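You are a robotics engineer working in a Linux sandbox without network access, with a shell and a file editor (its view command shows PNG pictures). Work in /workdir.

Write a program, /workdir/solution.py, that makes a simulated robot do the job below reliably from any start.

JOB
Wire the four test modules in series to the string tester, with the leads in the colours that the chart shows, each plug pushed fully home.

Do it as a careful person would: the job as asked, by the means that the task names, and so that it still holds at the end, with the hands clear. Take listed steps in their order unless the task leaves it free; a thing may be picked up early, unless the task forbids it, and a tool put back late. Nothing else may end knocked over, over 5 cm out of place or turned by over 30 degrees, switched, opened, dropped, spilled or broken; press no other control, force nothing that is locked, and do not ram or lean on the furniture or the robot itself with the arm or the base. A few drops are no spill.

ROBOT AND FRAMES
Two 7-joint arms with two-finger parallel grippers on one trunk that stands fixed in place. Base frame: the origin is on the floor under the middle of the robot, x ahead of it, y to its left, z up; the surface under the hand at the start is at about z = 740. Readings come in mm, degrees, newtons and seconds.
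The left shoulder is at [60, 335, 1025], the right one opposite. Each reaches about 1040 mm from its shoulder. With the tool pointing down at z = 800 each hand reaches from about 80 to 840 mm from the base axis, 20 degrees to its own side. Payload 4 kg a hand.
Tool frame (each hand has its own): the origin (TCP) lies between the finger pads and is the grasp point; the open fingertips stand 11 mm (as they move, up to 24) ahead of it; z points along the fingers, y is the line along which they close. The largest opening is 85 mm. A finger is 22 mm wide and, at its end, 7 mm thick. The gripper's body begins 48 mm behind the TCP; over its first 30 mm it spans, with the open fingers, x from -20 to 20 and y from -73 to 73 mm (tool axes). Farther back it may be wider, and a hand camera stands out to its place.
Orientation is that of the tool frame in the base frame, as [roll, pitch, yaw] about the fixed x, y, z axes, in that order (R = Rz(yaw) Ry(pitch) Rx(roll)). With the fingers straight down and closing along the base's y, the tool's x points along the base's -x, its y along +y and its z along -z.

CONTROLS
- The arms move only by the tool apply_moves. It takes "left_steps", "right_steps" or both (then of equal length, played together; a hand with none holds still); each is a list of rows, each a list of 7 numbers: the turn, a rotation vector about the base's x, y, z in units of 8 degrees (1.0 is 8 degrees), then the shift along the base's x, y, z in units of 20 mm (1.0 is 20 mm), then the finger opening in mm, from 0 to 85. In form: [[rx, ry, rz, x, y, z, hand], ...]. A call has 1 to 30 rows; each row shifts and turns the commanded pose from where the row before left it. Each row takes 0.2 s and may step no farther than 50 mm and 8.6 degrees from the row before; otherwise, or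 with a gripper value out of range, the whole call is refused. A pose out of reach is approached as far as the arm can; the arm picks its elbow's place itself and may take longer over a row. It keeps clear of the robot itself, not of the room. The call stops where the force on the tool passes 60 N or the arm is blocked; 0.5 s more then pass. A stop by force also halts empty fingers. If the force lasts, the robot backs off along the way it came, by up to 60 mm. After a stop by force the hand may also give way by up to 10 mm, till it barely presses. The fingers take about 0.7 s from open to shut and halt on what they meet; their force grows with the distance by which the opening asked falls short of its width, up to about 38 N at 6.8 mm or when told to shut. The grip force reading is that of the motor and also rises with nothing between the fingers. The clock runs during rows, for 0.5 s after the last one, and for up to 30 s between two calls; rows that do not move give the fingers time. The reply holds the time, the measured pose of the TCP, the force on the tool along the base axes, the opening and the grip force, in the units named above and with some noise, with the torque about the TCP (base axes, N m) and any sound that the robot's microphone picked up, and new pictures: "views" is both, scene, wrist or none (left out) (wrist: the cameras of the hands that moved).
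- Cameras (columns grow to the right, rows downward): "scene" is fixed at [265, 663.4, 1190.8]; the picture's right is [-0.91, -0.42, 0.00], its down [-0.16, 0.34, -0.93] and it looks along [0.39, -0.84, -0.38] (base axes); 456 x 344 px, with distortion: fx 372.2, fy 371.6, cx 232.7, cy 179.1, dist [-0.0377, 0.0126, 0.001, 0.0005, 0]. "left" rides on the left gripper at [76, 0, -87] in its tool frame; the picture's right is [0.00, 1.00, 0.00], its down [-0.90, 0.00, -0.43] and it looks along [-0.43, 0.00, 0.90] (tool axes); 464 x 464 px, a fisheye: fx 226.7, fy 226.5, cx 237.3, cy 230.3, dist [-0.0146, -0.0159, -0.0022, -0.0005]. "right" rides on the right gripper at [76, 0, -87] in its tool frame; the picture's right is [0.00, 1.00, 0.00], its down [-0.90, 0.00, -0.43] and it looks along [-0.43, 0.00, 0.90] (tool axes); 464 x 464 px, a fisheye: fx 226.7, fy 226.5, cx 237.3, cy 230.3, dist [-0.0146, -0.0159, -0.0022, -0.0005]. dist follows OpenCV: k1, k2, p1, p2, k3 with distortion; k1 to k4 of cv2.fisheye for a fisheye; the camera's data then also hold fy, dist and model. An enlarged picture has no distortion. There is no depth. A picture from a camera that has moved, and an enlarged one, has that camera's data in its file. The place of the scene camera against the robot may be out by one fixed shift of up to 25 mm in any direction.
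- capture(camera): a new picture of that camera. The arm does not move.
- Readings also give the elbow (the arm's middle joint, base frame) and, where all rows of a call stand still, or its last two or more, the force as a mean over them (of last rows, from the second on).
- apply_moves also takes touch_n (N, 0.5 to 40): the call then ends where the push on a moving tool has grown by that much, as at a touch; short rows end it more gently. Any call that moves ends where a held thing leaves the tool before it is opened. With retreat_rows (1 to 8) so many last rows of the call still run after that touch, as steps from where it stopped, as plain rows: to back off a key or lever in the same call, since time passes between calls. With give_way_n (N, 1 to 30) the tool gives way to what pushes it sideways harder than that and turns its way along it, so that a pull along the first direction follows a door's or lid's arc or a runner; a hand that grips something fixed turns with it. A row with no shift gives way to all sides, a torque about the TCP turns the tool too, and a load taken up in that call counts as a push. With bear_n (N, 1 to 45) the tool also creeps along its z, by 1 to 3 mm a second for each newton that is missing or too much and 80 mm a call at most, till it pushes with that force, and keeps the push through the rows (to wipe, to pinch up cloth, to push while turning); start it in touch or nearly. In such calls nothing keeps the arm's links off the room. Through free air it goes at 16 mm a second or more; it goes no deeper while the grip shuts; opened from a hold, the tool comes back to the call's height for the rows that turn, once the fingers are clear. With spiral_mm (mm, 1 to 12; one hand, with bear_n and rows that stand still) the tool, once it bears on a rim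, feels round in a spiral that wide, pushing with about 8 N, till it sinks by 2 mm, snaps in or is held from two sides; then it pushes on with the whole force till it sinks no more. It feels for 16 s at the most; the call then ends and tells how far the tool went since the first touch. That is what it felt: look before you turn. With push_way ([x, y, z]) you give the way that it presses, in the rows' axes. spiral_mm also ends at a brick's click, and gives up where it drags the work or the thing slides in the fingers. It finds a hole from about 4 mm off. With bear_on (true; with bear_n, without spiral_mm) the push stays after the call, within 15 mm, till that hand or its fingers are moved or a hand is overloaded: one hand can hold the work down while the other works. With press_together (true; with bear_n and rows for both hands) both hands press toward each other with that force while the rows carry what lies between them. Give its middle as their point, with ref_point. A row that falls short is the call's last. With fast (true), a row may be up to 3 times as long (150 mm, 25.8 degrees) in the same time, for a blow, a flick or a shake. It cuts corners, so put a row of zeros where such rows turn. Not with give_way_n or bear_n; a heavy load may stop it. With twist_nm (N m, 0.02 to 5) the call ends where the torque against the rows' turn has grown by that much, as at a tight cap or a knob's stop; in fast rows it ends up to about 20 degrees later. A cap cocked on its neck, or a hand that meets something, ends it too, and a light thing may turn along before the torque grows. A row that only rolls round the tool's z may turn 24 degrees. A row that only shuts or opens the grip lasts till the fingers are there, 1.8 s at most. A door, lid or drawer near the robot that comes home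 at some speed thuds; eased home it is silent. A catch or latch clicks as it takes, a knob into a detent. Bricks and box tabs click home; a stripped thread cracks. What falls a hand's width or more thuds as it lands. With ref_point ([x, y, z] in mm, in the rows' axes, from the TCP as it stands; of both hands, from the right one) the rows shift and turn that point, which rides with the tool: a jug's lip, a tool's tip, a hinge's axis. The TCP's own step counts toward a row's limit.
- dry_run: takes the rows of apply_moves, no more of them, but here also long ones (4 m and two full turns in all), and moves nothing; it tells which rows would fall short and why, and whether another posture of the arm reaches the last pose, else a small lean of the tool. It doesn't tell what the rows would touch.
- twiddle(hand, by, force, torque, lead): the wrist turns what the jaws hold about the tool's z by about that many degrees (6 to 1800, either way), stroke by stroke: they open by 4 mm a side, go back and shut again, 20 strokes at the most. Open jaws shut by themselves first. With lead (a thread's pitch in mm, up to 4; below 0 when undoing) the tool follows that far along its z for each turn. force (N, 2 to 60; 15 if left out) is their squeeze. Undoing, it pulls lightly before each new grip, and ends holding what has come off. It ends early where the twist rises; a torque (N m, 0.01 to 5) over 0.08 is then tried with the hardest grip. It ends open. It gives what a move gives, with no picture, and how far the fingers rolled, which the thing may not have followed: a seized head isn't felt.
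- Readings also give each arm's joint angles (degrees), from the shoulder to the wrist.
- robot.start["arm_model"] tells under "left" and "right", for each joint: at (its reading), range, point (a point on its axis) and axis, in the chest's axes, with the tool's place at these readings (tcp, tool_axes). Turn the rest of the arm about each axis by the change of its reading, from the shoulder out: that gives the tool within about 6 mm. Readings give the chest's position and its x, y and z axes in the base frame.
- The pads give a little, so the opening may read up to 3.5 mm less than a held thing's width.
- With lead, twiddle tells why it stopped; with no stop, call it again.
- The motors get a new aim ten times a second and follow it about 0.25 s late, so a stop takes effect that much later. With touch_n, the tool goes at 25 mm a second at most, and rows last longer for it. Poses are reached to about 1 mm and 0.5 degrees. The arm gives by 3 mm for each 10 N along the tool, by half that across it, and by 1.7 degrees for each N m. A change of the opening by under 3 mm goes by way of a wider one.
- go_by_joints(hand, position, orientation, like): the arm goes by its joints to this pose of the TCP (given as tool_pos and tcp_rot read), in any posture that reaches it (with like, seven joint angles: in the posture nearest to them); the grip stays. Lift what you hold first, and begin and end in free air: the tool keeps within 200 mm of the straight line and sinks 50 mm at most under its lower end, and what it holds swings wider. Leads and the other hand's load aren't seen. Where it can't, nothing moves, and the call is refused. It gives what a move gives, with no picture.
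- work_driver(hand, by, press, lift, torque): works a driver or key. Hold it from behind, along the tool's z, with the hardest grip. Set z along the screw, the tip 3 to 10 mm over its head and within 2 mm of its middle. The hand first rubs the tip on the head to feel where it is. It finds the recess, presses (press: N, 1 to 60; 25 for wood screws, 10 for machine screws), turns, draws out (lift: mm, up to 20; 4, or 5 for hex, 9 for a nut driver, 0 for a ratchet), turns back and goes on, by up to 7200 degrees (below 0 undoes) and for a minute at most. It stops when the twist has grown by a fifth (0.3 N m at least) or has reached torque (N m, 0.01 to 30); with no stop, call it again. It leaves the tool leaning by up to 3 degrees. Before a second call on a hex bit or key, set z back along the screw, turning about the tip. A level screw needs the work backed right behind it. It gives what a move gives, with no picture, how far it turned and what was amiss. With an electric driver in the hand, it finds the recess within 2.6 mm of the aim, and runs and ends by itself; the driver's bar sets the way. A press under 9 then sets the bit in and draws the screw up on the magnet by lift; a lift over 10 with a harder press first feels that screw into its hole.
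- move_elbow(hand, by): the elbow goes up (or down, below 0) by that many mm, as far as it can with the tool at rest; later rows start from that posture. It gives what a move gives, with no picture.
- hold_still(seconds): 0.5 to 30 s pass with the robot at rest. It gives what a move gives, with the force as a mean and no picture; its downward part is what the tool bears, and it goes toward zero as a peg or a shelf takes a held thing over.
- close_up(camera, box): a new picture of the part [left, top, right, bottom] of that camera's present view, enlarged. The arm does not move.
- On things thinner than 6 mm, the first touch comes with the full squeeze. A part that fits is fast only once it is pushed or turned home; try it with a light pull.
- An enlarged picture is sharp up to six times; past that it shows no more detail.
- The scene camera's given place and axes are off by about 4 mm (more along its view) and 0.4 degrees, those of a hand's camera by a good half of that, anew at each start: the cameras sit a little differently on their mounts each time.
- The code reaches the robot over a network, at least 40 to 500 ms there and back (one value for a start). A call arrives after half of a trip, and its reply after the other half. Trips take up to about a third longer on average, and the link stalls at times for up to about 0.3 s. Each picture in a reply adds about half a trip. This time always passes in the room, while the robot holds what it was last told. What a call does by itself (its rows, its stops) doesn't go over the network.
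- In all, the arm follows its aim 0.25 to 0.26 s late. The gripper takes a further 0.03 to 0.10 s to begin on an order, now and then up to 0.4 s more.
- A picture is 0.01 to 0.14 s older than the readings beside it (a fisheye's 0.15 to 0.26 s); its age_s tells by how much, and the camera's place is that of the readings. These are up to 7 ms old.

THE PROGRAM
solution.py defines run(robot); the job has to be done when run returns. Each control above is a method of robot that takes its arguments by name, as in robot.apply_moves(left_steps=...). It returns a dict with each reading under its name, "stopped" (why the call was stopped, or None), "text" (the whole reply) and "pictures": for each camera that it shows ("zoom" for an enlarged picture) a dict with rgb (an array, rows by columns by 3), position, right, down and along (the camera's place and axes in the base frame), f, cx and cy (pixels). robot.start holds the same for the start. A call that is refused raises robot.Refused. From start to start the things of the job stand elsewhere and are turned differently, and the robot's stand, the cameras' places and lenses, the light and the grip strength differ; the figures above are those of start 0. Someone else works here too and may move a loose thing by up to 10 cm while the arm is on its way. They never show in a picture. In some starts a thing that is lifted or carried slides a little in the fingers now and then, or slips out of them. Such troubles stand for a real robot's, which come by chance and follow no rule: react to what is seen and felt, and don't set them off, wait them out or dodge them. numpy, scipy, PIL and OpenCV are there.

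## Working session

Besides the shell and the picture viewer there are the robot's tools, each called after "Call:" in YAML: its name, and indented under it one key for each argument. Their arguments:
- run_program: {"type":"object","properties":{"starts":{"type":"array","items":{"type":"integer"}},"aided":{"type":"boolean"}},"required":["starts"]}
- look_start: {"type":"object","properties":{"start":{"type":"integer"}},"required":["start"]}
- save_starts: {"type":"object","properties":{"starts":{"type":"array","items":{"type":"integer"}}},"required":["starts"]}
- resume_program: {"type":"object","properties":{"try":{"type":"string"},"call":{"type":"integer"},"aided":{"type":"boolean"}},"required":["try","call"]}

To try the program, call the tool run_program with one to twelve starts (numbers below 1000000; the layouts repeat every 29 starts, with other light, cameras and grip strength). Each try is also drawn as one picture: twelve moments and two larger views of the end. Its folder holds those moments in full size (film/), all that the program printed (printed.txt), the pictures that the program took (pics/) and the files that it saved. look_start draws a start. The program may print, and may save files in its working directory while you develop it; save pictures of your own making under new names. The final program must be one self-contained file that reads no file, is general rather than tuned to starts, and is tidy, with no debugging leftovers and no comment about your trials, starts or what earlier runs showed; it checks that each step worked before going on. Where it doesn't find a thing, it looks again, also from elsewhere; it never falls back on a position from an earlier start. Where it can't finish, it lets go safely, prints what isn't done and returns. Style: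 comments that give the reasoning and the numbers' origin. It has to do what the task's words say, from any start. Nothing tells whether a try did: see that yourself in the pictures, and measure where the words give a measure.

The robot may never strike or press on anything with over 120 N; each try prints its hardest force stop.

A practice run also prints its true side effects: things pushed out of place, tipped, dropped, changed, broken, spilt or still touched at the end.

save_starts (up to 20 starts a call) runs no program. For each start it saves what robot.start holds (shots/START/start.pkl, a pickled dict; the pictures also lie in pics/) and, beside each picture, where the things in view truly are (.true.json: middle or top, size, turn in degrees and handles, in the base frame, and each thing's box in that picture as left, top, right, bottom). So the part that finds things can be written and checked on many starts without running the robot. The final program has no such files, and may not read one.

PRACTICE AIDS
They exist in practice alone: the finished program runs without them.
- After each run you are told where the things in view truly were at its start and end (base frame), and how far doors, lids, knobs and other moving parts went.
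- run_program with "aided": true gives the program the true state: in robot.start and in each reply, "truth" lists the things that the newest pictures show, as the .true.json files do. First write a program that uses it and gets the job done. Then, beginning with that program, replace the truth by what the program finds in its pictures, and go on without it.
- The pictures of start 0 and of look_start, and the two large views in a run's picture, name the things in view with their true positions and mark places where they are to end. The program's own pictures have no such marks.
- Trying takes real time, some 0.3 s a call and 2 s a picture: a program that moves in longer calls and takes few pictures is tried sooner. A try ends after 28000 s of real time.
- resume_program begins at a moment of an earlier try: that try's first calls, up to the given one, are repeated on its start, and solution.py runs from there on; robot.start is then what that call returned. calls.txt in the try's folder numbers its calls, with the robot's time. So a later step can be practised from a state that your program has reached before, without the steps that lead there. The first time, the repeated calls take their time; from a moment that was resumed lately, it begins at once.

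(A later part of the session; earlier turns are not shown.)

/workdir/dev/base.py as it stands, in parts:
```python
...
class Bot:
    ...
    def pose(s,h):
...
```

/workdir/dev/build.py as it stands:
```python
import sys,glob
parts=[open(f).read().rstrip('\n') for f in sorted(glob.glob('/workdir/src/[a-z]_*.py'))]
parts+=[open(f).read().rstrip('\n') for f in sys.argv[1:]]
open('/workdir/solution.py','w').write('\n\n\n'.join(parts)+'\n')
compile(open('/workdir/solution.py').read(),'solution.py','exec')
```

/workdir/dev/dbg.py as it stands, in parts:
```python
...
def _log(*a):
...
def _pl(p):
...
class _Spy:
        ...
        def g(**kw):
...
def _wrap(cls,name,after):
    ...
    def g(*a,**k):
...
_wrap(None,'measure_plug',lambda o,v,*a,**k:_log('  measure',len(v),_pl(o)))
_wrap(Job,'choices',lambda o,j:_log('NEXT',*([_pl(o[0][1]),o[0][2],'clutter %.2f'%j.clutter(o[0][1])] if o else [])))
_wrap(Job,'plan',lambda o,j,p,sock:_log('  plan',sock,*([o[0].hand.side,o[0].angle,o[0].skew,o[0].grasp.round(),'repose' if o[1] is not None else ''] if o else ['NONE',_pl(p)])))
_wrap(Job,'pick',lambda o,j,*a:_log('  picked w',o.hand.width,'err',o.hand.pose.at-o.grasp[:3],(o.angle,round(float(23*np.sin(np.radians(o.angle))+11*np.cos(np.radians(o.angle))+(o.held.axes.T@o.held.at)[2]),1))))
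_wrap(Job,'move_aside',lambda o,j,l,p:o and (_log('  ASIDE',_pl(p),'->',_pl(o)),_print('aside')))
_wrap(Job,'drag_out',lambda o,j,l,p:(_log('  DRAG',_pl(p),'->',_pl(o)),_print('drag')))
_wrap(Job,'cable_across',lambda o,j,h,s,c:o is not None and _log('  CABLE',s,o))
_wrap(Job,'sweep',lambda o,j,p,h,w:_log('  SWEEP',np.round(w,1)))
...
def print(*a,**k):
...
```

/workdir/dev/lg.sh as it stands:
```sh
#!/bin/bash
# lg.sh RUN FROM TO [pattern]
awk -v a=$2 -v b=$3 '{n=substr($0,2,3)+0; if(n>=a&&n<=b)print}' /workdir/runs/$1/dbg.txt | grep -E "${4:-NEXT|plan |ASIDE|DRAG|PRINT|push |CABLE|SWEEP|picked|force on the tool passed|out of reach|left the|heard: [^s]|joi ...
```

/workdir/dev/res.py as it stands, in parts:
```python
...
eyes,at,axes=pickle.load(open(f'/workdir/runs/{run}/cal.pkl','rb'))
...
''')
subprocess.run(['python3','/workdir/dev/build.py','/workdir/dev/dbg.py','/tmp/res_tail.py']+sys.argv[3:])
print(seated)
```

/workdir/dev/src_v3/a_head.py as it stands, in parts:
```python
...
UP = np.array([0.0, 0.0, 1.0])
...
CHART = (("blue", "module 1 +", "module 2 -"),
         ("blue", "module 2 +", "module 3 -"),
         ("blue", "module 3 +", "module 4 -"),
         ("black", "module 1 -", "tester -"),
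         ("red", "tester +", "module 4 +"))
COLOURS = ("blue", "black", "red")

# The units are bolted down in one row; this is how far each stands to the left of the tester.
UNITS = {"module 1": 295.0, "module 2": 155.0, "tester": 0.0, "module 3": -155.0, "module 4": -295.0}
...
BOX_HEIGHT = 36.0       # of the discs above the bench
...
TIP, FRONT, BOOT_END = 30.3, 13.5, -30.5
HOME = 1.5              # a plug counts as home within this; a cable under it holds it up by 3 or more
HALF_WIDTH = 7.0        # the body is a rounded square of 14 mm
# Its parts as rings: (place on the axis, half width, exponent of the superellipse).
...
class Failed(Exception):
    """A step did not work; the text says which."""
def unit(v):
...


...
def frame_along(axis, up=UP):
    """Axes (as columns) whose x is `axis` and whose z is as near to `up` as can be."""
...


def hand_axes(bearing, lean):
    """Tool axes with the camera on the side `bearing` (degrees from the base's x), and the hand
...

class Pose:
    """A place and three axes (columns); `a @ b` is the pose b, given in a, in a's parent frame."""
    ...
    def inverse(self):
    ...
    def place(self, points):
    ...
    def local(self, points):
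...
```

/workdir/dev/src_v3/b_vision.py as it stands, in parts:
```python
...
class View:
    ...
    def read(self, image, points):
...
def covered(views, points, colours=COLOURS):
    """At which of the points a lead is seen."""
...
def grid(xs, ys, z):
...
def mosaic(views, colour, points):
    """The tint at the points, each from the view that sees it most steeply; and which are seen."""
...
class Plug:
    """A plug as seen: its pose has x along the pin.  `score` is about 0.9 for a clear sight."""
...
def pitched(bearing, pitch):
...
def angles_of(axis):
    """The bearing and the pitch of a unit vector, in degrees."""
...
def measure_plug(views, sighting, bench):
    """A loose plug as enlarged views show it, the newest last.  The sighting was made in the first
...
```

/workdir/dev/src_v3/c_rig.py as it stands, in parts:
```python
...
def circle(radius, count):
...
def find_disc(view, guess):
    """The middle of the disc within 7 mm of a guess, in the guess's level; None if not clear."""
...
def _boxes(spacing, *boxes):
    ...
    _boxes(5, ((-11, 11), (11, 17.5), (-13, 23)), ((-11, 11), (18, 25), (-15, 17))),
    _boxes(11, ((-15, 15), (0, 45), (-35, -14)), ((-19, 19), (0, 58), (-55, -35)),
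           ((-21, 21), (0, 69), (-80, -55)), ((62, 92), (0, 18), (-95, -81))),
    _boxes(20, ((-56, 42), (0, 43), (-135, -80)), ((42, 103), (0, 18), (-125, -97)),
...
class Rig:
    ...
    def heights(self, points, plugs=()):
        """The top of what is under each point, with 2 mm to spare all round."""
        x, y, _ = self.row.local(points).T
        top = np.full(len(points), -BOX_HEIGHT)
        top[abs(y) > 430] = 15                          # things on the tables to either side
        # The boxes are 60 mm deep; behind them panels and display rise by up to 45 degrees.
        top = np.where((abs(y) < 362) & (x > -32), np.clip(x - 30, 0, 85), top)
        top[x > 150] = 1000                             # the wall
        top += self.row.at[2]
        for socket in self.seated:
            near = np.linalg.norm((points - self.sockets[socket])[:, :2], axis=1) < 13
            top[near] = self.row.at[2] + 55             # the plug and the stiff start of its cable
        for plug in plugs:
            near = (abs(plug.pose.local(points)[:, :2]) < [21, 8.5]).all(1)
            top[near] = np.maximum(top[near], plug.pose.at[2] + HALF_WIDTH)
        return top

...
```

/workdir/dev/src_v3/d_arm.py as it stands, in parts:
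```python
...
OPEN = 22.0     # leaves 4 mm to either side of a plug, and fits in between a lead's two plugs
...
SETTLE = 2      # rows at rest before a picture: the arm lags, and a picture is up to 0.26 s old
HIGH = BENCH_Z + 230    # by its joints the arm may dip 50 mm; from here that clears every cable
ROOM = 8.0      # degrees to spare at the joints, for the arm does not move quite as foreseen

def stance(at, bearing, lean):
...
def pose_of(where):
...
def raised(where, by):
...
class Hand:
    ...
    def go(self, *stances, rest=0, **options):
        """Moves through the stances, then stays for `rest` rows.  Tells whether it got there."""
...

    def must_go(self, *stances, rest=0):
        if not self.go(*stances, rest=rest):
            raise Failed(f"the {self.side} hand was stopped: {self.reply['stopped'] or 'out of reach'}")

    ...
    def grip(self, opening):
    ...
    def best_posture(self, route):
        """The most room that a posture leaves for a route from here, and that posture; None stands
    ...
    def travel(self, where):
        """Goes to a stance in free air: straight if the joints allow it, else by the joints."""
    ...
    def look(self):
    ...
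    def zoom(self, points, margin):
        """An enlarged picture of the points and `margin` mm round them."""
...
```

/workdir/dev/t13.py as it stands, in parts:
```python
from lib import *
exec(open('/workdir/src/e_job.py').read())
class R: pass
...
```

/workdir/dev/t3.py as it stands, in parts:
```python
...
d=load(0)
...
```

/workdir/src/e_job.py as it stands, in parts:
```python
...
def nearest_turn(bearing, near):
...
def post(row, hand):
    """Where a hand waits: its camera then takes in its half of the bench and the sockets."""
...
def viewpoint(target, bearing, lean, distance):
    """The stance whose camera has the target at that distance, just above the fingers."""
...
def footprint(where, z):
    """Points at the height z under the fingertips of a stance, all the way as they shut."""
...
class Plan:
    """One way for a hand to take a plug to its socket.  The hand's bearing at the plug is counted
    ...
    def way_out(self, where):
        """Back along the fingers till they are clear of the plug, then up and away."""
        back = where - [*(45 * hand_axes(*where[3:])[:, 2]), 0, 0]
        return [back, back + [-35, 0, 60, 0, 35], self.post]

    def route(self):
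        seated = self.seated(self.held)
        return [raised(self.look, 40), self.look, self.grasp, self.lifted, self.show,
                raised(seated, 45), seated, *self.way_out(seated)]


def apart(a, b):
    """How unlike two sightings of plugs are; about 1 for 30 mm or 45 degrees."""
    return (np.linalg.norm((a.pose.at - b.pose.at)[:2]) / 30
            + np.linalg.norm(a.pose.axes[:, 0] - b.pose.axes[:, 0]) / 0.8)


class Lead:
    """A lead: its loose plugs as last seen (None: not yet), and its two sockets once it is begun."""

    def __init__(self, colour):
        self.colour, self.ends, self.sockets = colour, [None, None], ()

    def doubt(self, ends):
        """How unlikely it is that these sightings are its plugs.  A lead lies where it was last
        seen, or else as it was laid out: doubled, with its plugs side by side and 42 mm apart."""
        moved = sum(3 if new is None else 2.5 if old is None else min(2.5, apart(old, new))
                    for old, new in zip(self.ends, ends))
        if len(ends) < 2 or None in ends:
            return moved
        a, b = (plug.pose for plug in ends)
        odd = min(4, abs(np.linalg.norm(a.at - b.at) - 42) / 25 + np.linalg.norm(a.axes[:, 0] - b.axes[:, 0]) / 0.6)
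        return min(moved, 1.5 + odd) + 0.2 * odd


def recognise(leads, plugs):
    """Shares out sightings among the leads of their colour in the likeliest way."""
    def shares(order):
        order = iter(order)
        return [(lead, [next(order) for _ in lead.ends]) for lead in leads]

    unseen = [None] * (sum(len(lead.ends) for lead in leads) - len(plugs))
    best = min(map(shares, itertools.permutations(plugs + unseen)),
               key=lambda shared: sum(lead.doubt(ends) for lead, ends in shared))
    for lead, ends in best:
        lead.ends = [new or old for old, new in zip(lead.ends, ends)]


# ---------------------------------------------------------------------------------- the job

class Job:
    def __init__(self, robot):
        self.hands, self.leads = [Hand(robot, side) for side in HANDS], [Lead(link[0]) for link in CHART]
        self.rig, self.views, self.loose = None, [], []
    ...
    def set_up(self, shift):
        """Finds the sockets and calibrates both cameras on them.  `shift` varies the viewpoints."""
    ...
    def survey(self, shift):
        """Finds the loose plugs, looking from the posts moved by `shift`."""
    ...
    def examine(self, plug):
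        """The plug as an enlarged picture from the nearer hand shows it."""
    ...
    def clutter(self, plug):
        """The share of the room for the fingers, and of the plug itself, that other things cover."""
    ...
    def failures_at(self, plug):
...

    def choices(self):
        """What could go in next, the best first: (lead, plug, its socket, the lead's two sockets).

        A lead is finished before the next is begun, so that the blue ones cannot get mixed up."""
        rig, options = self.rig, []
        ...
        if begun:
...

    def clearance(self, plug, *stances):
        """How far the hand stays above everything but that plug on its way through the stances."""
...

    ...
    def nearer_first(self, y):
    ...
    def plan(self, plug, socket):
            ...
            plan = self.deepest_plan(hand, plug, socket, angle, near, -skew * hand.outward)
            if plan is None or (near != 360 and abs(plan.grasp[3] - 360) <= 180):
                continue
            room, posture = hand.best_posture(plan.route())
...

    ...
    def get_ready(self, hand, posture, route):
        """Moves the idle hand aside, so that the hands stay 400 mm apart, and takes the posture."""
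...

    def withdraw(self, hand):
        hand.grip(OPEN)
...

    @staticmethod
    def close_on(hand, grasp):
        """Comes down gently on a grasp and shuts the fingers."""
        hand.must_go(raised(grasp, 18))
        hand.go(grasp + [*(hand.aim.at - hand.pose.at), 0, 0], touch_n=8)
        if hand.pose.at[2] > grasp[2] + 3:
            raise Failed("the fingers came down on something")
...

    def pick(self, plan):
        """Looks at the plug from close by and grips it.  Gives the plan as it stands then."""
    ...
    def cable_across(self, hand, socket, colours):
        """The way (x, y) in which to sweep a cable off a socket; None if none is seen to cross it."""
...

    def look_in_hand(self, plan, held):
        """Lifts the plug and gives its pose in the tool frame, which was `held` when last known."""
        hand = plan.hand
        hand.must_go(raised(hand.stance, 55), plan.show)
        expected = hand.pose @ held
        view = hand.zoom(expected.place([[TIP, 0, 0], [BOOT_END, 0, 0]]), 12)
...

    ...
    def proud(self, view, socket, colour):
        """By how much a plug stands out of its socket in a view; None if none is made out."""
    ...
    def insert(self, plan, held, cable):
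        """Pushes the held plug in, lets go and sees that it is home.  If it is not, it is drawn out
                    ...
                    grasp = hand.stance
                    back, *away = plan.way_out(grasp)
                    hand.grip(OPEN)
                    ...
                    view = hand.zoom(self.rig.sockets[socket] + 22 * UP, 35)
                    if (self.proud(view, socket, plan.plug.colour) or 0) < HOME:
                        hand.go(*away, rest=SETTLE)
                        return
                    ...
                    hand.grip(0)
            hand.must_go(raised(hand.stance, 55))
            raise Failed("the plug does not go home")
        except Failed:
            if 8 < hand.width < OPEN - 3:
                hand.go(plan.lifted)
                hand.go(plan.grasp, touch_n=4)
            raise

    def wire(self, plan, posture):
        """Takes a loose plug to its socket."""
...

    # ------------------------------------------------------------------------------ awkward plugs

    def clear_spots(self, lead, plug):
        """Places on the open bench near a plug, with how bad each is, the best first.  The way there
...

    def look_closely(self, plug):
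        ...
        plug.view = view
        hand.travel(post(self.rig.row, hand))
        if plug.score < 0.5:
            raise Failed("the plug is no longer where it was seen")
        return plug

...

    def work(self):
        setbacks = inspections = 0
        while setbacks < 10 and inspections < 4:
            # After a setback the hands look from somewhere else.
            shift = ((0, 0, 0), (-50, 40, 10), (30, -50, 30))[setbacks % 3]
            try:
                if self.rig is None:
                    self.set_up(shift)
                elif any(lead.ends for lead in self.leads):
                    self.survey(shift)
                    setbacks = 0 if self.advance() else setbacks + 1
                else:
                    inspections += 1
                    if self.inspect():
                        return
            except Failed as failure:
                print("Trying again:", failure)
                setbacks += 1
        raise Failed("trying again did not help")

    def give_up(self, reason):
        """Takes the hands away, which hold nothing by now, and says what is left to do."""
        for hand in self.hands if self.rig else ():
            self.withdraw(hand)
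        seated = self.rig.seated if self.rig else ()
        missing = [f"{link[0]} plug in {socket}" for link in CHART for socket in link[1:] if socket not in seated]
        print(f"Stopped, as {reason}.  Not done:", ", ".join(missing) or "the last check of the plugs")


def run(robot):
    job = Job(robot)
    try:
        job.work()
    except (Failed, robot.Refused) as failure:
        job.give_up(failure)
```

View /workdir/view/a.png

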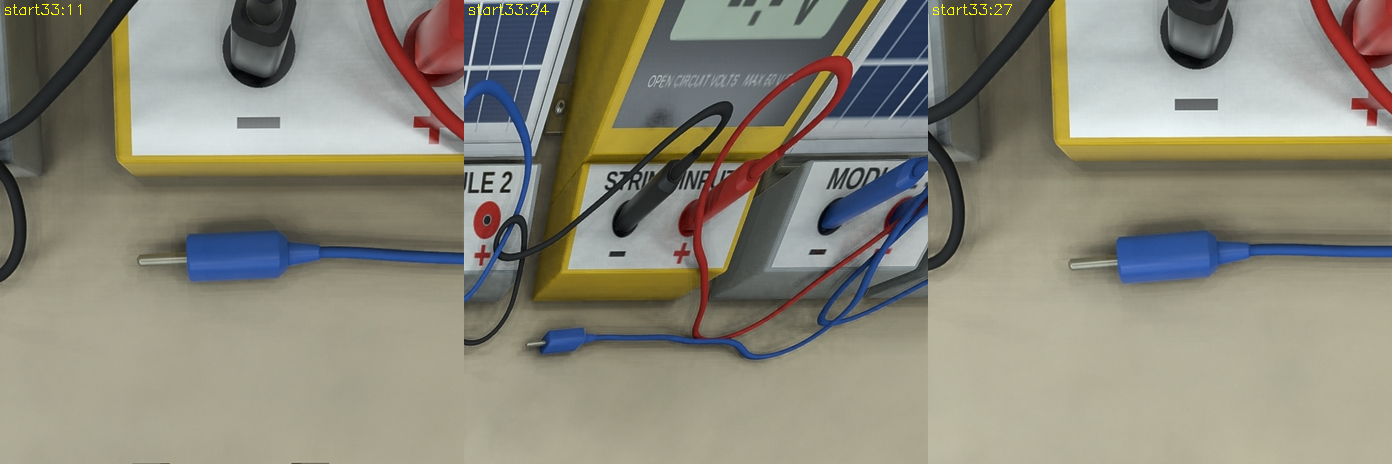

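```bash
cd /workdir; python3 - <<'E'
def sub(s,a,b,n=1):
    assert s.count(a)>=1,a
    assert n!=1 or s.count(a)==1,(a,s.count(a))
    return s.replace(a,b)
def between(s,a,b,new):
    i=s.index(a); j=s.index(b,i); return s[:i]+new+s[j:]

p='src/a_head.py'; s=open(p).read()
s=sub(s,'COLOURS = ("blue", "black", "red")\n','COLOURS = ("blue", "black", "red")\nCABLE = {"blue": 420.0, "black": 500.0, "red": 500.0}       # how long the cables are; they are 4 mm thick\n')
s=sub(s,"HOME = 1.5              # a plug counts as home within this; a cable under it holds it up by 3 or more\n",
 "HOME = 1.5              # a plug counts as home within this: a picture tells its height to about 1 mm\nPERCHED = 2.4           # a cable under a plug holds it up by 3 mm or more\n")
open(p,'w').write(s)

p='src/b_vision.py'; s=open(p).read()
s+='''

def follow_cable(views, plug, bench):
    """The cable behind a plug as far as it can be followed over the bench, up to 160 mm: every
    8 mm its length from the plug's middle, its place and its bearing."""
    point = plug.pose.place([BOOT_END, 0, 0]) * [1, 1, 0] + (bench + 2) * UP
    bearing, bends, trail = angles_of(-plug.pose.axes[:, 0])[0], np.linspace(-36, 36, 19), []
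    for length in np.arange(4, 161, 4) - BOOT_END:
        # Looking 14 mm ahead bridges a cable that crosses; of two ways the straighter is taken.
        ahead = point + pitched(bearing + bends, 0)[:, None] * np.arange(2, 15, 2)[:, None]
        score = mosaic(views, plug.colour, ahead)[0].mean(1) - abs(bends) / 300
        if score.max() < 0.3:
            break
        bearing += bends[score.argmax()]
        point = point + 4 * pitched(bearing, 0)
        trail.append((length, point, bearing))
    return trail[3:-2:2]
'''
open(p,'w').write(s)

p='src/c_rig.py'; s=open(p).read()
s=sub(s,'''    _boxes(11, ((-15, 15), (0, 45), (-35, -14)), ((-19, 19), (0, 58), (-55, -35)),
           ((-21, 21), (0, 69), (-80, -55)), ((62, 92), (0, 18), (-95, -81))),''',
'''    _boxes(11, ((-15, 15), (0, 35), (-24, -14)), ((-15, 15), (0, 45), (-35, -24)),
           ((-19, 19), (0, 58), (-55, -35)), ((-21, 21), (0, 69), (-80, -55)),
           ((62, 92), (0, 18), (-95, -81))),''')
s=sub(s,'''            near = np.linalg.norm((points - self.sockets[socket])[:, :2], axis=1) < 13
            top[near] = self.row.at[2] + 55             # the plug and the stiff start of its cable
''','''            off = np.linalg.norm((points - self.sockets[socket])[:, :2], axis=1)
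            top[off < 12] = self.row.at[2] + 36         # the plug's body
            top[off < 9] = self.row.at[2] + 50          # its boot
''')
open(p,'w').write(s)

p='src/d_arm.py'; s=open(p).read()
s=sub(s,'''    def must_go(self, *stances, rest=0):
        if not self.go(*stances, rest=rest):''','''    def must_go(self, *stances, **options):
        if not self.go(*stances, **options):''')
s=sub(s,"ROOM = 8.0 ","TAUT = 12.0     # N: dragging a lead takes 1 or 2, so more than this means that a cable has caught\nROOM = 8.0 ")
open(p,'w').write(s)

p='src/e_job.py'; s=open(p).read()
s=sub(s,'''        return [back, back + [-35, 0, 60, 0, 35], self.post]''','''        return [back, back + [-35, 0, 60, 0, 35]]''')
s=sub(s,"raised(seated, 45), seated, *self.way_out(seated)]","raised(seated, 45), seated, *self.way_out(seated), self.post]")
s=between(s,'def apart(a, b):','class Lead:','''def apart(a, b):
    """How unlike two sightings of plugs are; about 1 for 30 mm or 45 degrees.  A plug with no score
    was not seen but only put there, so its place is rough and its turn unknown."""
    distance = np.linalg.norm((a.pose.at - b.pose.at)[:2])
    if not (a.score and b.score):
        return distance / 60
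    return distance / 30 + np.linalg.norm(a.pose.axes[:, 0] - b.pose.axes[:, 0]) / 0.8


''')
s=between(s,'def recognise(leads, plugs):','# ---------------------------------------------------------------------------------- the job','''def recognise(leads, plugs):
    """Shares out sightings among the leads of their colour in the likeliest way.  A lead that is
    in at one end gets its other plug only if no other is about as likely."""
    def share(order):
        order = iter(order)
        shares = [[next(order) for _ in lead.ends] for lead in leads]
        return sum(lead.doubt(ends) for lead, ends in zip(leads, shares)), shares

    unseen = [None] * (sum(len(lead.ends) for lead in leads) - len(plugs))
    ways = sorted(map(share, itertools.permutations(plugs + unseen)), key=lambda way: way[0])
    least, best = ways[0]
    for i, lead in enumerate(leads):
        lead.margin = min([doubt - least for doubt, shares in ways if set(shares[i]) != set(best[i])], default=9)
        if len(lead.ends) == 2 or lead.margin > 0.4:
            lead.ends = [new or old for old, new in zip(lead.ends, best[i])]


''')
s=between(s,'    def choices(self):','    def clearance(self, plug','''    def swept_up(self, lead, ends, sockets):
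        """How many other plugs lie on the stretch of bench over which a lead will be drawn to its
        sockets, and so may be swept against the units."""
        corners = [plug.pose.place([along, across, 0]) for plug in ends
                   for along in (0, -CABLE[lead.colour] / 2 - 20) for across in (-20, 20)]
        hull = cv2.convexHull(np.float32(corners + [self.rig.sockets[socket] for socket in sockets])[:, :2].copy())
        return sum(np.clip(cv2.pointPolygonTest(hull, other.pose.at[:2].tolist(), True) / 40 + 0.5, 0, 1)
                   for other in self.loose if other not in ends)

    def begun(self):
        return next((lead for lead in self.leads if len(lead.ends) == 1), None)

    def choices(self):
        """What could go in next, the best first: (lead, plug, its socket, the lead's two sockets).

        A lead is finished before the next is begun, so that the blue ones cannot get mixed up."""
        rig, lead, options = self.rig, self.begun(), []
        if lead:
            return [(lead, plug, socket, lead.sockets) for plug in lead.ends if plug in self.loose
                    for socket in lead.sockets if socket not in rig.seated]
        for colour in COLOURS:
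            # From left to right, like the chart, so that no lead has to cross the bench.
            leads = [lead for lead in self.leads if lead.colour == colour and lead.ends]
            leads.sort(key=lambda lead: -np.mean([plug.pose.at[1] for plug in lead.ends if plug] or [0]))
            links = [link[1:] for link in CHART if link[0] == colour and link[1] not in rig.seated]
            for lead, sockets in zip(leads, links):
                ends = [plug for plug in lead.ends if plug in self.loose]
                # The link past the tester has little slack, and would lie on the tester's sockets.
                taut = ("module 3 -" in sockets) * sum(f"tester {sign}" not in rig.seated for sign in "+-")
                for first, socket in itertools.product(ends, sockets):
                    # Leads on top and near the units go first.  Taking the farther plug to the
                    # socket nearer the lead's bend leaves the other plug lying as it is.
                    second = ends[ends[0] is first and len(ends) > 1]
                    bend = np.mean([plug.pose.place([-CABLE[colour] / 2, 0, 0]) for plug in ends], 0)
                    cost = (10 * self.clutter(first) + 5 * self.clutter(second) + 5 * (first is second)
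                            + self.swept_up(lead, ends, sockets) + 2 * self.failures_at(first) + 0.3 * taut
                            + 0.3 * (first.pose.at[0] < second.pose.at[0]) - first.pose.at[0] / 300
                            + np.linalg.norm(bend - rig.sockets[socket]) / 400)
                    options.append((cost, lead, first, socket, sockets))
        return [option[1:] for option in sorted(options, key=lambda option: option[0])]

''')
s=sub(s,'''            if plan is None or (near != 360 and abs(plan.grasp[3] - 360) <= 180):
                continue''','''            if (plan is None or (near != 360 and abs(plan.grasp[3] - 360) <= 180)
                    or self.rig.clearance([plan.seated(plan.held)]) < 2):
                continue''')
s=between(s,'    def withdraw(self, hand):','    @staticmethod','''    def leave(self, hand, *way):
        """Takes an empty hand that way to its post, slowly enough to feel it hook a cable.  It then
        goes low in front of the row with its fingers down, so that the cable can drop off."""
        row = self.rig.row
        y = row.local(hand.pose.at)[1]
        for aside in (0, 60, -60, 0):
            if hand.go(*way, post(row, hand), rest=SETTLE, touch_n=TAUT) or not hand.reply["stopped"]:
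                return
            way = [stance(row.place([-120, y + aside, 70]), 360, 0)]

    def withdraw(self, hand):
        hand.grip(OPEN)
        self.leave(hand, raised(hand.stance, max(0, self.rig.bench + 150 - hand.stance[2])))

''')
s=sub(s,'''        hand.must_go(raised(hand.stance, 55), plan.show)
''','''        self.lift(hand)
        hand.must_go(plan.show, touch_n=TAUT)
''')
s=sub(s,'''    def look_in_hand(self, plan, held):''','''    @staticmethod
    def lift(hand):
        """Slowly and straight up, which is the only way that a plug comes out of a socket."""
        hand.must_go(raised(hand.stance, 45), touch_n=35)

    def look_in_hand(self, plan, held):''')
s=sub(s,'''                    back, *away = plan.way_out(grasp)''','''                    back, away = plan.way_out(grasp)''')
s=sub(s,'''or 0) < HOME:
                        hand.go(*away, rest=SETTLE)''','''or 0) < PERCHED:
                        self.leave(hand, away)''')
s=sub(s,'''            hand.must_go(raised(hand.stance, 55))
            raise Failed("the plug does not go home")''','''            self.lift(hand)
            raise Failed("the plug does not go home")''')
s=sub(s,'''                hand.go(plan.lifted)
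''','''                hand.go(plan.lifted, touch_n=TAUT)
''')
s=between(s,'    def wire(self, plan, posture):','    # ------------------------------------------------------------------------------ awkward','''    def stands_out(self, socket, colour):
        """The least by which a plug stands out of a socket in up to three views, as a cable may hang
        in the way; infinite if the socket is empty, and None if that cannot be made out."""
        hole, outs = self.rig.sockets[socket], []
        hand = self.nearer_first(hole[1])[0]
        for swing in (0, 20, -20):
            where = viewpoint(hole + 22 * UP, 360 + swing, -50, 260)
            self.get_ready(hand, None, [where])
            hand.travel(where)
            view = hand.zoom(hole + 22 * UP, 40)
            if find_disc(view, hole) is not None:
                return np.inf
            outs += {self.proud(view, socket, colour)} - {None}
            if min(outs, default=HOME) < HOME:
                break
        return min(outs, default=None)

    def put_in(self, plan, held, cable):
        """As insert; but a plug that stayed in the socket when it was to be drawn out counts as in.
        The last inspection sees whether it is home."""
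        try:
            self.insert(plan, held, cable)
        except Failed:
            self.withdraw(plan.hand)
            if self.stands_out(plan.socket, plan.plug.colour) in (None, np.inf):
                raise

    def wire(self, plan, posture):
        """Takes a loose plug to its socket."""
        hand = plan.hand
        cable = self.cable_across(self.nearer_first(plan.home[1])[0], plan.socket, COLOURS)
        self.get_ready(hand, posture, plan.route())
        plan = self.pick(plan)
        # The fingers centre the plug and square it up as they shut.
        lay = hand.pose.inverse() @ plan.plug.pose
        self.put_in(plan, Pose(lay.at * [1, 0, 1], frame_along(lay.axes[:, 0] * [1, 0, 1], plan.held.axes[:, 2])), cable)

''')
s=between(s,'    def clear_spots(self, lead, plug):','    def work(self):','''    def mess(self, lead, spot):
        """How bad a place on the bench is for laying a plug of a lead.  A lead that is in at one end
        is not to be pulled tight."""
        x, y, _ = self.rig.row.local(spot)
        if not (-250 < x < -95 and abs(y) < 370):
            return np.inf
        pull = sum(max(0, np.linalg.norm(spot - self.rig.sockets[socket]) - CABLE[lead.colour] + 90)
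                   for socket in lead.sockets if socket in self.rig.seated)
        around = spot + np.vstack([circle(radius, 24) for radius in (8, 16, 24, 32, 40)]) - 5 * UP
        return covered(self.views, around).mean() + pull / 100

    def clear_spots(self, lead, plug):
        """The two best places on the open bench near a plug, with how bad each is.  The way there
        should be bare too, or the plug takes along what it crosses."""
        spots, start = [], plug.pose.at * [1, 1, 0] + (self.rig.bench + HALF_WIDTH) * UP
        for shift in np.vstack([circle(radius, 16) for radius in (45, 75, 110, 180)]):
            way = start - 5 * UP + np.arange(12, np.linalg.norm(shift), 2)[:, None] * unit(shift)
            spots.append((self.mess(lead, start + shift) + len(way) / 1000 + covered(self.views, way).sum() / 50,
                          start + shift))
        return sorted(spots, key=lambda spot: spot[0])[:2]

    def look_closely(self, plug):
        """The plug as two views show it, the second from straight over it."""
        hand = self.nearer_first(plug.pose.at[1])[0]
        where = viewpoint(plug.pose.at, 360, -13, 240)
        self.get_ready(hand, None, [where])
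        hand.travel(where)
        view = hand.zoom(plug.pose.at, 70)
        self.views += [view, hand.look()]
        hand.travel(post(self.rig.row, hand))
        plug = measure_plug([plug.view, view], plug, self.rig.bench)
        if plug.score < 0.5:
            raise Failed("the plug is no longer where it was seen")
        return plug

    def ways_aside(self, plug, spot):
        """Ways to get a plug to a spot: (how awkward, where to grip, where to let go).  Any grip
        will do for that: on its body, its boot, its pin or its cable."""
        bearing, pitch = angles_of(plug.pose.axes[:, 0])
        swing = np.clip(90 - bearing % 180, -60, 60)        # a plug along the row is easy to take
        for along, flip, lean in itertools.product((-2, -27, 24, -44), (180, 0), (0, -20, 20, -40, 40)):
            point, heading = plug.pose.place([along, 0, 0]), nearest_turn(bearing + flip, 360)
            sink = 4.5 - 9 * abs(np.sin(np.radians(lean)))      # of the fingertips' middle, past the axis
            grasp = stance(point - sink * UP - 23 * hand_axes(heading, lean)[:, 2], heading, lean)
            level = heading + swing, np.clip(lean + (-pitch if flip else pitch), -30, 30)
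            down = spot + along * pitched(bearing + swing, 0) - hand_axes(*level) @ pose_of(grasp).local(point)
            yield (abs(along) + abs(lean)) / 100, grasp, stance(down, *level)
        shift = (spot - plug.pose.at) * [1, 1, 0]
        for (length, point, bearing), flip in itertools.product(follow_cable(self.views, plug, self.rig.bench), (180, 0)):
            # The plug trails behind, so the hand has to go farther by about that length.
            grasp = stance(point + 22.5 * UP, nearest_turn(bearing + flip, 360), 0)
            yield 0.3 + length / 200, grasp, grasp + [*(shift + 0.8 * length * unit(shift) + 3 * UP), 0, 0]

    def shift_lead(self, grasp, down):
        """Grips a lead at one stance and lets it go at another.  Tells whether a hand could."""
        carry = [raised(grasp, 30), raised(down, max(30, grasp[2] + 30 - down[2])), raised(down, 20)]
        route = [raised(grasp, 100), grasp, *carry, down, raised(down, 100)]
        for hand in self.nearer_first(grasp[1]) if self.rig.clearance(between([grasp, *carry], 20)) > 0 else ():
            room, posture = hand.best_posture(route)
            if room > 2:
                self.get_ready(hand, posture, route)
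                hand.must_go(route[0])
                self.close_on(hand, raised(grasp, -1.5))
                if hand.width < 1:
                    raise Failed("the fingers shut on nothing")
                hand.go(*carry, touch_n=TAUT)
                hand.go(raised(hand.stance, down[2] - hand.stance[2]), touch_n=4)
                self.withdraw(hand)
                return True
        return False

    def move_aside(self, lead, plug):
        """Moves a plug that cannot be taken where it lies onto the open bench.  Gives it as it
        should lie then, or None if there is no way."""
        ways = []
        for mess, spot in self.clear_spots(lead, plug):
            for cost, grasp, down in self.ways_aside(plug, spot):
                if self.clearance(plug, raised(grasp, 60), grasp) > 1:
                    cost += 10 * covered(self.views, footprint(grasp, grasp[2] - 22)).mean()
                    ways.append((cost + mess + abs(grasp[3] - 360) / 1000, grasp, down, spot))
        ways.sort(key=lambda way: way[0])
        # What has failed here before is passed over.
        for _, grasp, down, spot in ways[6 * max(0, self.failures_at(plug) - 2):][:16]:
            if self.shift_lead(grasp, down):
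                return Plug(plug.colour, Pose(spot, np.eye(3)), 0.0)
        return None

    def replug(self, lead, socket, out, *detour):
        """Draws a plug that stands `out` too high from its socket, takes it on a detour if one is
        given, and puts it in again."""
        rig, hand = self.rig, self.nearer_first(self.rig.sockets[socket][1])[0]
        # Should that fail, this is where it is laid down.
        lay = Pose(rig.sockets[socket] + [-130, 0, HALF_WIDTH - BOX_HEIGHT], frame_along([0, hand.outward, 0]))
        plan = Plan(rig, hand, Plug(lead.colour, lay, 0.0), socket, 66, 4.5, 360, 0)
        grasp = raised(plan.seated(plan.held), out)
        way_in = [*plan.way_out(grasp)[::-1], grasp]
        hand.travel(plan.post)
        self.get_ready(hand, hand.best_posture([*way_in, plan.show, *detour, plan.show])[1], way_in + list(detour))
        hand.must_go(*way_in, touch_n=TAUT)
        hand.grip(0)
        del rig.seated[socket]
        lead.ends.append(plan.plug)
        if detour:
            self.lift(hand)
            hand.go(plan.show, *detour, rest=5, touch_n=TAUT)
        self.put_in(plan, plan.held, None if detour else (-1, 0))
        lead.ends.pop()
        rig.seated[socket] = lead.colour

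    def fish(self, lead):
        """Gets hold of a lead's second plug when that is hidden, wedged or not known for sure: the
        first is lifted so high that the second comes to stand under it, on the open bench."""
        socket = next(socket for socket in lead.sockets if socket in self.rig.seated)
        spots = self.rig.sockets[socket] + grid((-220, -190, -160), range(-120, 121, 30), HALF_WIDTH - BOX_HEIGHT)
        spot = min(spots.reshape(-1, 3), key=lambda spot: self.mess(lead, spot))
        lead.ends = [Plug(lead.colour, Pose(spot, np.eye(3)), 0.0)]
        self.replug(lead, socket, 0, stance(spot + (CABLE[lead.colour] + 10) * UP, 360, -30))

    # ------------------------------------------------------------------------------ the whole

    def advance(self):
        """Puts in one more plug, or moves one to where it can be taken.  Tells whether one went in."""
        examined = {}
        for lead, sighting, socket, sockets in self.choices():
            plug = examined.setdefault(sighting, (lead, None))[1] or self.examine(sighting)
            examined[sighting] = lead, plug
            found = plug.score > 0.5 and self.failures_at(plug) < 2 and self.plan(plug, socket)
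            if found:
                self.mishaps.append(plug)
                self.wire(*found)
                self.mishaps.pop()
                lead.ends.remove(sighting)
                lead.sockets, self.rig.seated[socket] = sockets, lead.colour
                return True
        awkward = [(self.clear_spots(lead, plug)[0][0] + self.failures_at(plug) / 5, lead, sighting, plug)
                   for sighting, (lead, plug) in examined.items() if plug.score > 0.5]
        if not awkward:
            raise Failed("the next plug was not found")
        _, lead, sighting, plug = min(awkward, key=lambda option: option[0])
        self.mishaps.append(plug)
        moved = self.move_aside(lead, self.look_closely(plug))
        if moved is None:
            raise Failed("there is no room for the fingers")
        lead.ends[lead.ends.index(sighting)] = moved
        return False

    def inspect(self):
        """Looks at every plug once more, since later leads may have tugged at it.  The first that is
        not home is put in again, or counts as loose if it has come out.  Tells whether all are home."""
        for socket in sorted(self.rig.seated, key=lambda socket: self.rig.sockets[socket][1]):
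            lead = next(lead for lead in self.leads if socket in lead.sockets)
            out = self.stands_out(socket, lead.colour)
            if out == np.inf:
                del self.rig.seated[socket]
                lead.ends.append(None)
                return False
            if out is not None and out >= HOME:
                self.replug(lead, socket, out)
                return False
        return True

''')
s=between(s,'    def work(self):','    def give_up(','''    def work(self):
        setbacks = inspections = 0
        while setbacks < 15 and inspections < 5:
            # After a setback the hands look from somewhere else.
            shift = ((0, 0, 0), (-50, 40, 10), (30, -50, 30))[setbacks % 3]
            try:
                if self.rig is None:
                    self.set_up(shift)
                elif not any(lead.ends for lead in self.leads):
                    inspections += 1
                    if self.inspect():
                        return
                elif self.begun() and setbacks % 4 == 3:
                    setbacks += 1
                    self.fish(self.begun())
                else:
                    self.survey(shift)
                    setbacks = 0 if self.advance() else setbacks + 1
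            except Failed as failure:
                print("Trying again:", failure)
                setbacks += 1
                self.clear_off()
        raise Failed("trying again did not help")

    def clear_off(self):
        """Opens the hands, which hold nothing off the bench by now, and takes them to their posts."""
        for hand in self.hands if self.rig else ():
            if hand.opening != OPEN or hand.stance[2] < self.rig.bench + 200:
                self.withdraw(hand)
            hand.travel(post(self.rig.row, hand))

''')
s=between(s,'    def give_up(','def run(robot)','''    def missing(self):
        seated = self.rig.seated if self.rig else ()
        return [f"{link[0]} plug in {socket}" for link in CHART for socket in link[1:] if socket not in seated]


''')
s=s[:s.index('def run(robot)')]+'''def run(robot):
    job = Job(robot)
    try:
        job.work()
    except (Failed, robot.Refused) as failure:
        print(f"Stopped, as {failure}.  Not done:", ", ".join(job.missing()) or "the last check of the plugs")
    job.clear_off()
'''
s=sub(s,'''            recognise(leads, plugs)
''','''            recognise(leads, plugs)
''')
s=sub(s,'''            hand.travel(post(self.rig.row, hand))

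    def missing''','''            hand.go(post(self.rig.row, hand), touch_n=TAUT) if 0 else None

    def missing''') if 0 else s
open(p,'w').write(s)

p='dev/dbg.py'; s=open(p).read()
s=between(s,"_wrap(Job,'move_aside'","_wrap(Job,'cable_across'","""_wrap(Job,'move_aside',lambda o,j,l,p:(_log('  ASIDE',_pl(p),'->',o and _pl(o)),_print('aside')))
_wrap(Job,'shift_lead',lambda o,j,g,d:o and _log('  SHIFT',g.round(),d.round()))
_wrap(Job,'fish',lambda o,j,l:(_log('  FISH',_pl(l.ends[0])),_print('fish')))
_wrap(Job,'replug',lambda o,j,l,s,*a:(_log('  REPLUG',s),_print('replug')))
_wrap(None,'recognise',lambda o,L,P:L and L[0].colour=='blue' and len(L)>1 and _log('  margin',[(len(l.ends),round(l.margin,1)) for l in L]))
""")
s=s.replace("lambda o,j,h,s,c:o is not None and _log('  CABLE'","lambda o,j,h,s,c:o is not None and _log('  CABLE'")
s=s.replace("o[0][2],'clutter %.2f'%j.clutter(o[0][1])]","o[0][2],'clutter %.2f'%j.clutter(o[0][1]),'swept %.1f'%j.swept_up(o[0][0],[p for p in o[0][0].ends if p in j.loose],o[0][3])]")
open(p,'w').write(s)
E
sed -i 's/NEXT|plan |ASIDE|DRAG|/NEXT|plan |ASIDE|SHIFT|FISH|REPLUG|/' dev/lg.sh
grep -n "def clear_off" -A8 src/e_job.py; python3 dev/res.py 019_start33 239
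```

```text
661:    def clear_off(self):
662-        """Opens the hands, which hold nothing off the bench by now, and takes them to their posts."""
663-        for hand in self.hands if self.rig else ():
664-            if hand.opening != OPEN or hand.stance[2] < self.rig.bench + 200:
665-                self.withdraw(hand)
666-            hand.travel(post(self.rig.row, hand))
667-
668-    def missing(self):
669-        seated = self.rig.seated if self.rig else ()
['module 2 -', 'module 1 +', 'tester -', 'module 1 -', 'tester +', 'module 4 +', 'module 3 +', 'module 4 -', 'module 3 -']
```

```bash
cd /workdir; cat > dev/ed.py <<'E'
class F:
    def __init__(s,p): s.p='/workdir/'+p; s.s=open(s.p).read()
    def sub(s,a,b):
        assert s.s.count(a)==1,(a,s.s.count(a)); s.s=s.s.replace(a,b); return s
    def between(s,a,b,new):
        i=s.s.index(a); j=s.s.index(b,i) if b else len(s.s); s.s=s.s[:i]+new+s.s[j:]; return s
    def __enter__(s): return s
    def __exit__(s,t,*a):
        if t is None: open(s.p,'w').write(s.s)
E
cd dev; python3 - <<'E'
from ed import F
with F('src/e_job.py') as f:
    f.between('''        spots = self.rig.sockets[socket] + grid(''','''        lead.ends = [Plug''','''        hole = self.rig.sockets[socket]
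        spots = hole + grid((-220, -190, -160), range(-300, 301, 30), HALF_WIDTH - BOX_HEIGHT).reshape(-1, 3)
        # Well away from the socket, so that no slack is left to fall on the plug.
        spot = min(spots, key=lambda spot: self.mess(lead, spot) - np.linalg.norm(spot - hole) / 1000)
''')
    f.sub("    def advance(self):","    def advance(self, setbacks):")
    f.between('''        awkward = [(self.clear''','''    def inspect(self)''','''        begun = self.begun()
        awkward = [(self.clear_spots(lead, plug)[0][0] + self.failures_at(plug) / 5, lead, sighting, plug)
                   for sighting, (lead, plug) in examined.items()
                   if plug.score > 0.5 and not (begun and self.failures_at(plug) > 3)]
        if awkward:
            _, lead, sighting, plug = min(awkward, key=lambda option: option[0])
            self.mishaps.append(plug)
            moved = self.move_aside(lead, self.look_closely(plug))
            if moved:
                lead.ends[lead.ends.index(sighting)] = moved
                return False
        # A plug that is not seen is first looked for from elsewhere.
        if not (begun and (examined or setbacks % 2)):
            raise Failed("the next plug was not found, or leaves no room for the fingers")
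        self.fish(begun)
        return False

''')
    f.between('''    def inspect(self)''','''    def work(self)''','''    def inspect(self):
        """Looks at every plug once more, since later leads may have tugged at it.  One that is not
        home is put in again, or counts as loose if it has come out.  Tells whether all were home."""
        home = True
        for socket in sorted(self.rig.seated, key=lambda socket: self.rig.sockets[socket][1]):
            lead = next(lead for lead in self.leads if socket in lead.sockets)
            out = self.stands_out(socket, lead.colour)
            if out == np.inf:
                del self.rig.seated[socket]
                lead.ends.append(None)
                return False
            if out is not None and out >= HOME:
                self.replug(lead, socket, out)
                home = False
        return home

''')
    f.between('''                elif self.begun() and setbacks % 4''','''                else:''','')
    f.sub("self.advance() else","self.advance(setbacks) else")
    f.between('''    def clear_off(self)''','''    def missing''','''    def clear_off(self):
        """Opens the hands that are down, which hold nothing aloft by now, and takes them away."""
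        for hand in self.hands if self.rig else ():
            if hand.opening != OPEN or hand.stance[2] < self.rig.bench + 200:
                self.withdraw(hand)

''')
E
cd ..; python3 dev/res.py 019_start33 239
```

```text
['module 2 -', 'module 1 +', 'tester -', 'module 1 -', 'tester +', 'module 4 +', 'module 3 +', 'module 4 -', 'module 3 -']
```

Call:
resume_program:
  try: "019_start33"
  call: 239
  aided: true

```text
start 33: the program ran to its end; ended at 618 s after 106 calls; force stops 0; side effects: none; picture: runs/021_start33/film.png
truly, at the start (base frame, mm): black tester lead middle [550.0, 148.0, 743.0]; black banana plug middle [461.0, 260.0, 747.0], turned 36.0 degrees; black banana plug middle [495.0, 282.0, 747.0], turned 42.0 degrees; red tester lead middle [525.0, -224.0, 743.0]; red banana plug middle [491.0, -365.0, 747.0], turned 127.0 degrees; red banana plug middle [533.0, -369.0, 747.0], turned 54.0 degrees; blue link lead middle [568.0, 123.0, 745.0]; blue banana plug middle [567.0, 246.0, 747.0], turned -91.0 degrees; blue banana plug middle [608.0, 238.0, 747.0], turned 28.0 degrees; blue link lead middle [600.0, -36.0, 743.0]; blue banana plug middle [597.0, 89.0, 747.0], turned 15.0 degrees; blue banana plug middle [638.0, 76.0, 747.0], turned 144.0 degrees; blue link lead middle [557.0, -203.0, 758.0]; blue banana plug middle [557.0, -321.0, 747.0], turned -178.0 degrees; blue banana plug middle [593.0, -318.0, 747.0], turned -157.0 degrees
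truly, at the end (base frame, mm): black tester lead middle [676.0, 134.0, 795.0]; black banana plug middle [698.0, 265.0, 790.0], turned 87.0 degrees; black banana plug middle [698.0, 20.0, 790.0], turned -18.0 degrees; red tester lead middle [664.0, -97.0, 803.0]; red banana plug middle [698.0, -275.0, 790.0], turned -174.0 degrees; red banana plug middle [698.0, -30.0, 790.0], turned -175.0 degrees; blue link lead middle [692.0, 185.0, 809.0]; blue banana plug middle [698.0, 315.0, 790.0], turned 2.0 degrees; blue banana plug middle [698.0, 175.0, 790.0], turned 0.0 degrees; blue link lead middle [689.0, -30.0, 814.0]; blue banana plug middle [698.0, -135.0, 790.0], turned -2.0 degrees; blue banana plug middle [698.0, 125.0, 790.0], turned -159.0 degrees; blue link lead middle [684.0, -220.0, 806.0]; blue banana plug middle [698.0, -325.0, 790.0], turned 153.0 degrees; blue banana plug middle [698.0, -185.0, 790.0], turned 176.0 degrees; corner cap middle [517.0, -550.0, 747.0], turned 4.0 degrees
aside
aside
real 234
```

```bash
cd /workdir; W=200 dev/lg.sh 021_start33 0 75 "NEXT|plan |ASIDE|SHIFT|PRINT|push |CABLE|SWEEP|picked|stopped|out of reach|left the|heard|joints|held|proud"; cat > /tmp/fishtail.py <<'E'
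_adv=Job.advance
def _adv2(j,s):
    if j.begun() and not _S.get('fished'):
        _S['fished']=1; j.fish(j.begun()); return False
    return _adv(j,s)
Job.advance=_adv2
E
python3 dev/res.py 019_start33 239 /tmp/fishtail.py
```

```text
[  7] NEXT blue[642.7  27.6 747.2] b92 p0 s0.93 err[ 0.7 -1.4 -0.8] module 2 + clutter 0.12 swept 0.0
[  8]   plan module 2 + NONE blue[642.3  27.6 747.2] b92 p0 s1.00 err[ 0.3 -1.4 -0.8]
[ 15]    joints right [-18.  13. -15. 100.   4.  67.   3.] -> [-19.  14. -15. 100.   4.  67.   3.]
[ 20]    >> apply_moves stopped in row 3 (right hand): the force on the tool changed by as much as was asked
[ 21]    >> apply_moves stopped in row 1 (right hand): the force on the tool changed by as much as was asked
[ 23]   SHIFT [638. -97. 765. 445.   0.] [514.  27. 768. 445.   0.]
[ 23]   ASIDE blue[642.   28.8 747.6] b93 p-0 s0.95 err[-4.  31.8  0.6] -> blue[588.9  81.8 747.2] b0 p0 s0.00 err[-57.1  84.8   0.2]
[ 27] NEXT blue[647.6  -2.2 747.2] b89 p0 s0.81 err[1.6 0.8 0.2] module 2 + clutter 0.91 swept 0.0
[ 28]   plan module 2 + NONE blue[646.9  -2.5 747.2] b89 p0 s0.99 err[0.9 0.5 0.2]
[ 39]    >> apply_moves stopped in row 5 (right hand): the force on the tool changed by as much as was asked
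[ 40]    >> apply_moves stopped in row 1 (right hand): the force on the tool changed by as much as was asked
[ 42]   SHIFT [640. -81. 765. 449.   0.] [542.  17. 768. 449.   0.]
[ 42]   ASIDE blue[645.8  -2.4 747.2] b89 p0 s0.98 err[ 62.8 -32.4  -0.8] -> blue[592.7  50.6 747.2] b0 p0 s0.00 err[ 9.7 20.6 -0.8]
[ 46] NEXT blue[585.3  29.2 747.2] b109 p0 s0.93 err[ 2.3 -0.8 -0.8] module 2 + clutter 0.00 swept 0.0
[ 47]   plan module 2 + right 66 0 [587.  20. 768. 288.  24.] repose
[ 48]   CABLE module 2 + [-0.71 -0.71]
[ 50]    joints right [-20.  51. -89.  84.  56.  90. -65.] -> [-20.  49. -84.  84.  52.  87. -62.]
[ 55]   picked w 15.4 err [ 0.85 -0.57  0.84] (66, 4.5)
[ 58]   held [-0.21 -0.05  0.61] [-0.   -0.93 -0.7 ] blue[593.  124.1 833.1] b179 p-54 s0.94 err[-0.   0.1 -0.9]
[ 60]    >> apply_moves stopped in row 1 (right hand): the force on the tool changed by as much as was asked
[ 61]   SWEEP [-0.7 -0.7]
[ 64]   held [-0.09 -0.01 -0.61] [-0.    3.74 -0.41] blue[592.8 123.6 832.8] b178 p-58 s1.00 err[-0.2 -0.4 -0.2]
[ 65]   CABLE module 2 + [-0.79 -0.61]
[ 67]    >> apply_moves stopped in row 1 (right hand): the force on the tool changed by as much as was asked
[ 68]   SWEEP [-0.8 -0.6]
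[ 71]   held [-0.34 -0.02 -0.34] [ 0.    3.03 -0.09] blue[594.3 125.4 832.9] b178 p-61 s0.96 err[ 0.3 -0.6 -0.1]
[ 74]    >> apply_moves the right tool went since the first touch: [-0.5, 0.2, -15.9] | heard: snap | stopped in row 3 (right hand): it sank and bears again, or is held from two sides
[ 74]   push True off [ 0.47 -0.11 -0.4 ] F [0.9, 0.1, 1.2] w 15.4 SNAP
['module 2 -', 'module 1 +', 'tester -', 'module 1 -', 'tester +', 'module 4 +', 'module 3 +', 'module 4 -', 'module 3 -']
```

Call:
resume_program:
  try: "019_start33"
  call: 239
  aided: true

```text
start 33: the program ran to its end; ended at 968 s after 267 calls; force stops 0; side effects: none; picture: runs/022_start33/film.png
truly, at the start (base frame, mm): black tester lead middle [550.0, 148.0, 743.0]; black banana plug middle [461.0, 260.0, 747.0], turned 36.0 degrees; black banana plug middle [495.0, 282.0, 747.0], turned 42.0 degrees; red tester lead middle [525.0, -224.0, 743.0]; red banana plug middle [491.0, -365.0, 747.0], turned 127.0 degrees; red banana plug middle [533.0, -369.0, 747.0], turned 54.0 degrees; blue link lead middle [568.0, 123.0, 745.0]; blue banana plug middle [567.0, 246.0, 747.0], turned -91.0 degrees; blue banana plug middle [608.0, 238.0, 747.0], turned 28.0 degrees; blue link lead middle [600.0, -36.0, 743.0]; blue banana plug middle [597.0, 89.0, 747.0], turned 15.0 degrees; blue banana plug middle [638.0, 76.0, 747.0], turned 144.0 degrees; blue link lead middle [557.0, -203.0, 758.0]; blue banana plug middle [557.0, -321.0, 747.0], turned -178.0 degrees; blue banana plug middle [593.0, -318.0, 747.0], turned -157.0 degrees
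truly, at the end (base frame, mm): black tester lead middle [679.0, 133.0, 798.0]; black banana plug middle [698.0, 265.0, 790.0], turned 87.0 degrees; black banana plug middle [698.0, 20.0, 790.0], turned -18.0 degrees; red tester lead middle [684.0, -122.0, 801.0]; red banana plug middle [698.0, -275.0, 790.0], turned 179.0 degrees; red banana plug middle [698.0, -30.0, 790.0], turned -179.0 degrees; blue link lead middle [692.0, 186.0, 811.0]; blue banana plug middle [698.0, 315.0, 790.0], turned 2.0 degrees; blue banana plug middle [698.0, 175.0, 790.0], turned 0.0 degrees; blue link lead middle [691.0, -33.0, 822.0]; blue banana plug middle [698.0, -135.0, 790.0], turned -1.0 degrees; blue banana plug middle [698.0, 125.0, 790.0], turned -158.0 degrees; blue link lead middle [595.0, -262.0, 834.0]; blue banana plug middle [484.0, -342.0, 747.0], turned 2.0 degrees; blue banana plug middle [700.0, -187.0, 803.0], turned -166.0 degrees; corner cap middle [517.0, -550.0, 747.0], turned 4.0 degrees
replug
fish
Trying again: the plug is no longer where it was seen
Trying again: the plug is no longer where it was seen
aside
Trying again: the plug is no longer where it was seen
Trying again: the plug is no longer where it was seen
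Trying again: the plug is no longer where it was seen
Trying again: the plug is no longer where it was seen
Trying again: the plug is no longer where it was seen
Trying again: the plug is no longer where it was seen
Trying again: the plug is no longer where it was seen
Trying again: the plug is no longer where it was seen
Trying again: the plug does not sit well in the fingers
Trying again: there is no room for the fingers
Trying again: the plug does not sit well in the fingers
aside
Stopped, as trying again did not help.  Not done: blue plug in module 3 +, blue plug in module 4 -
real 584
```

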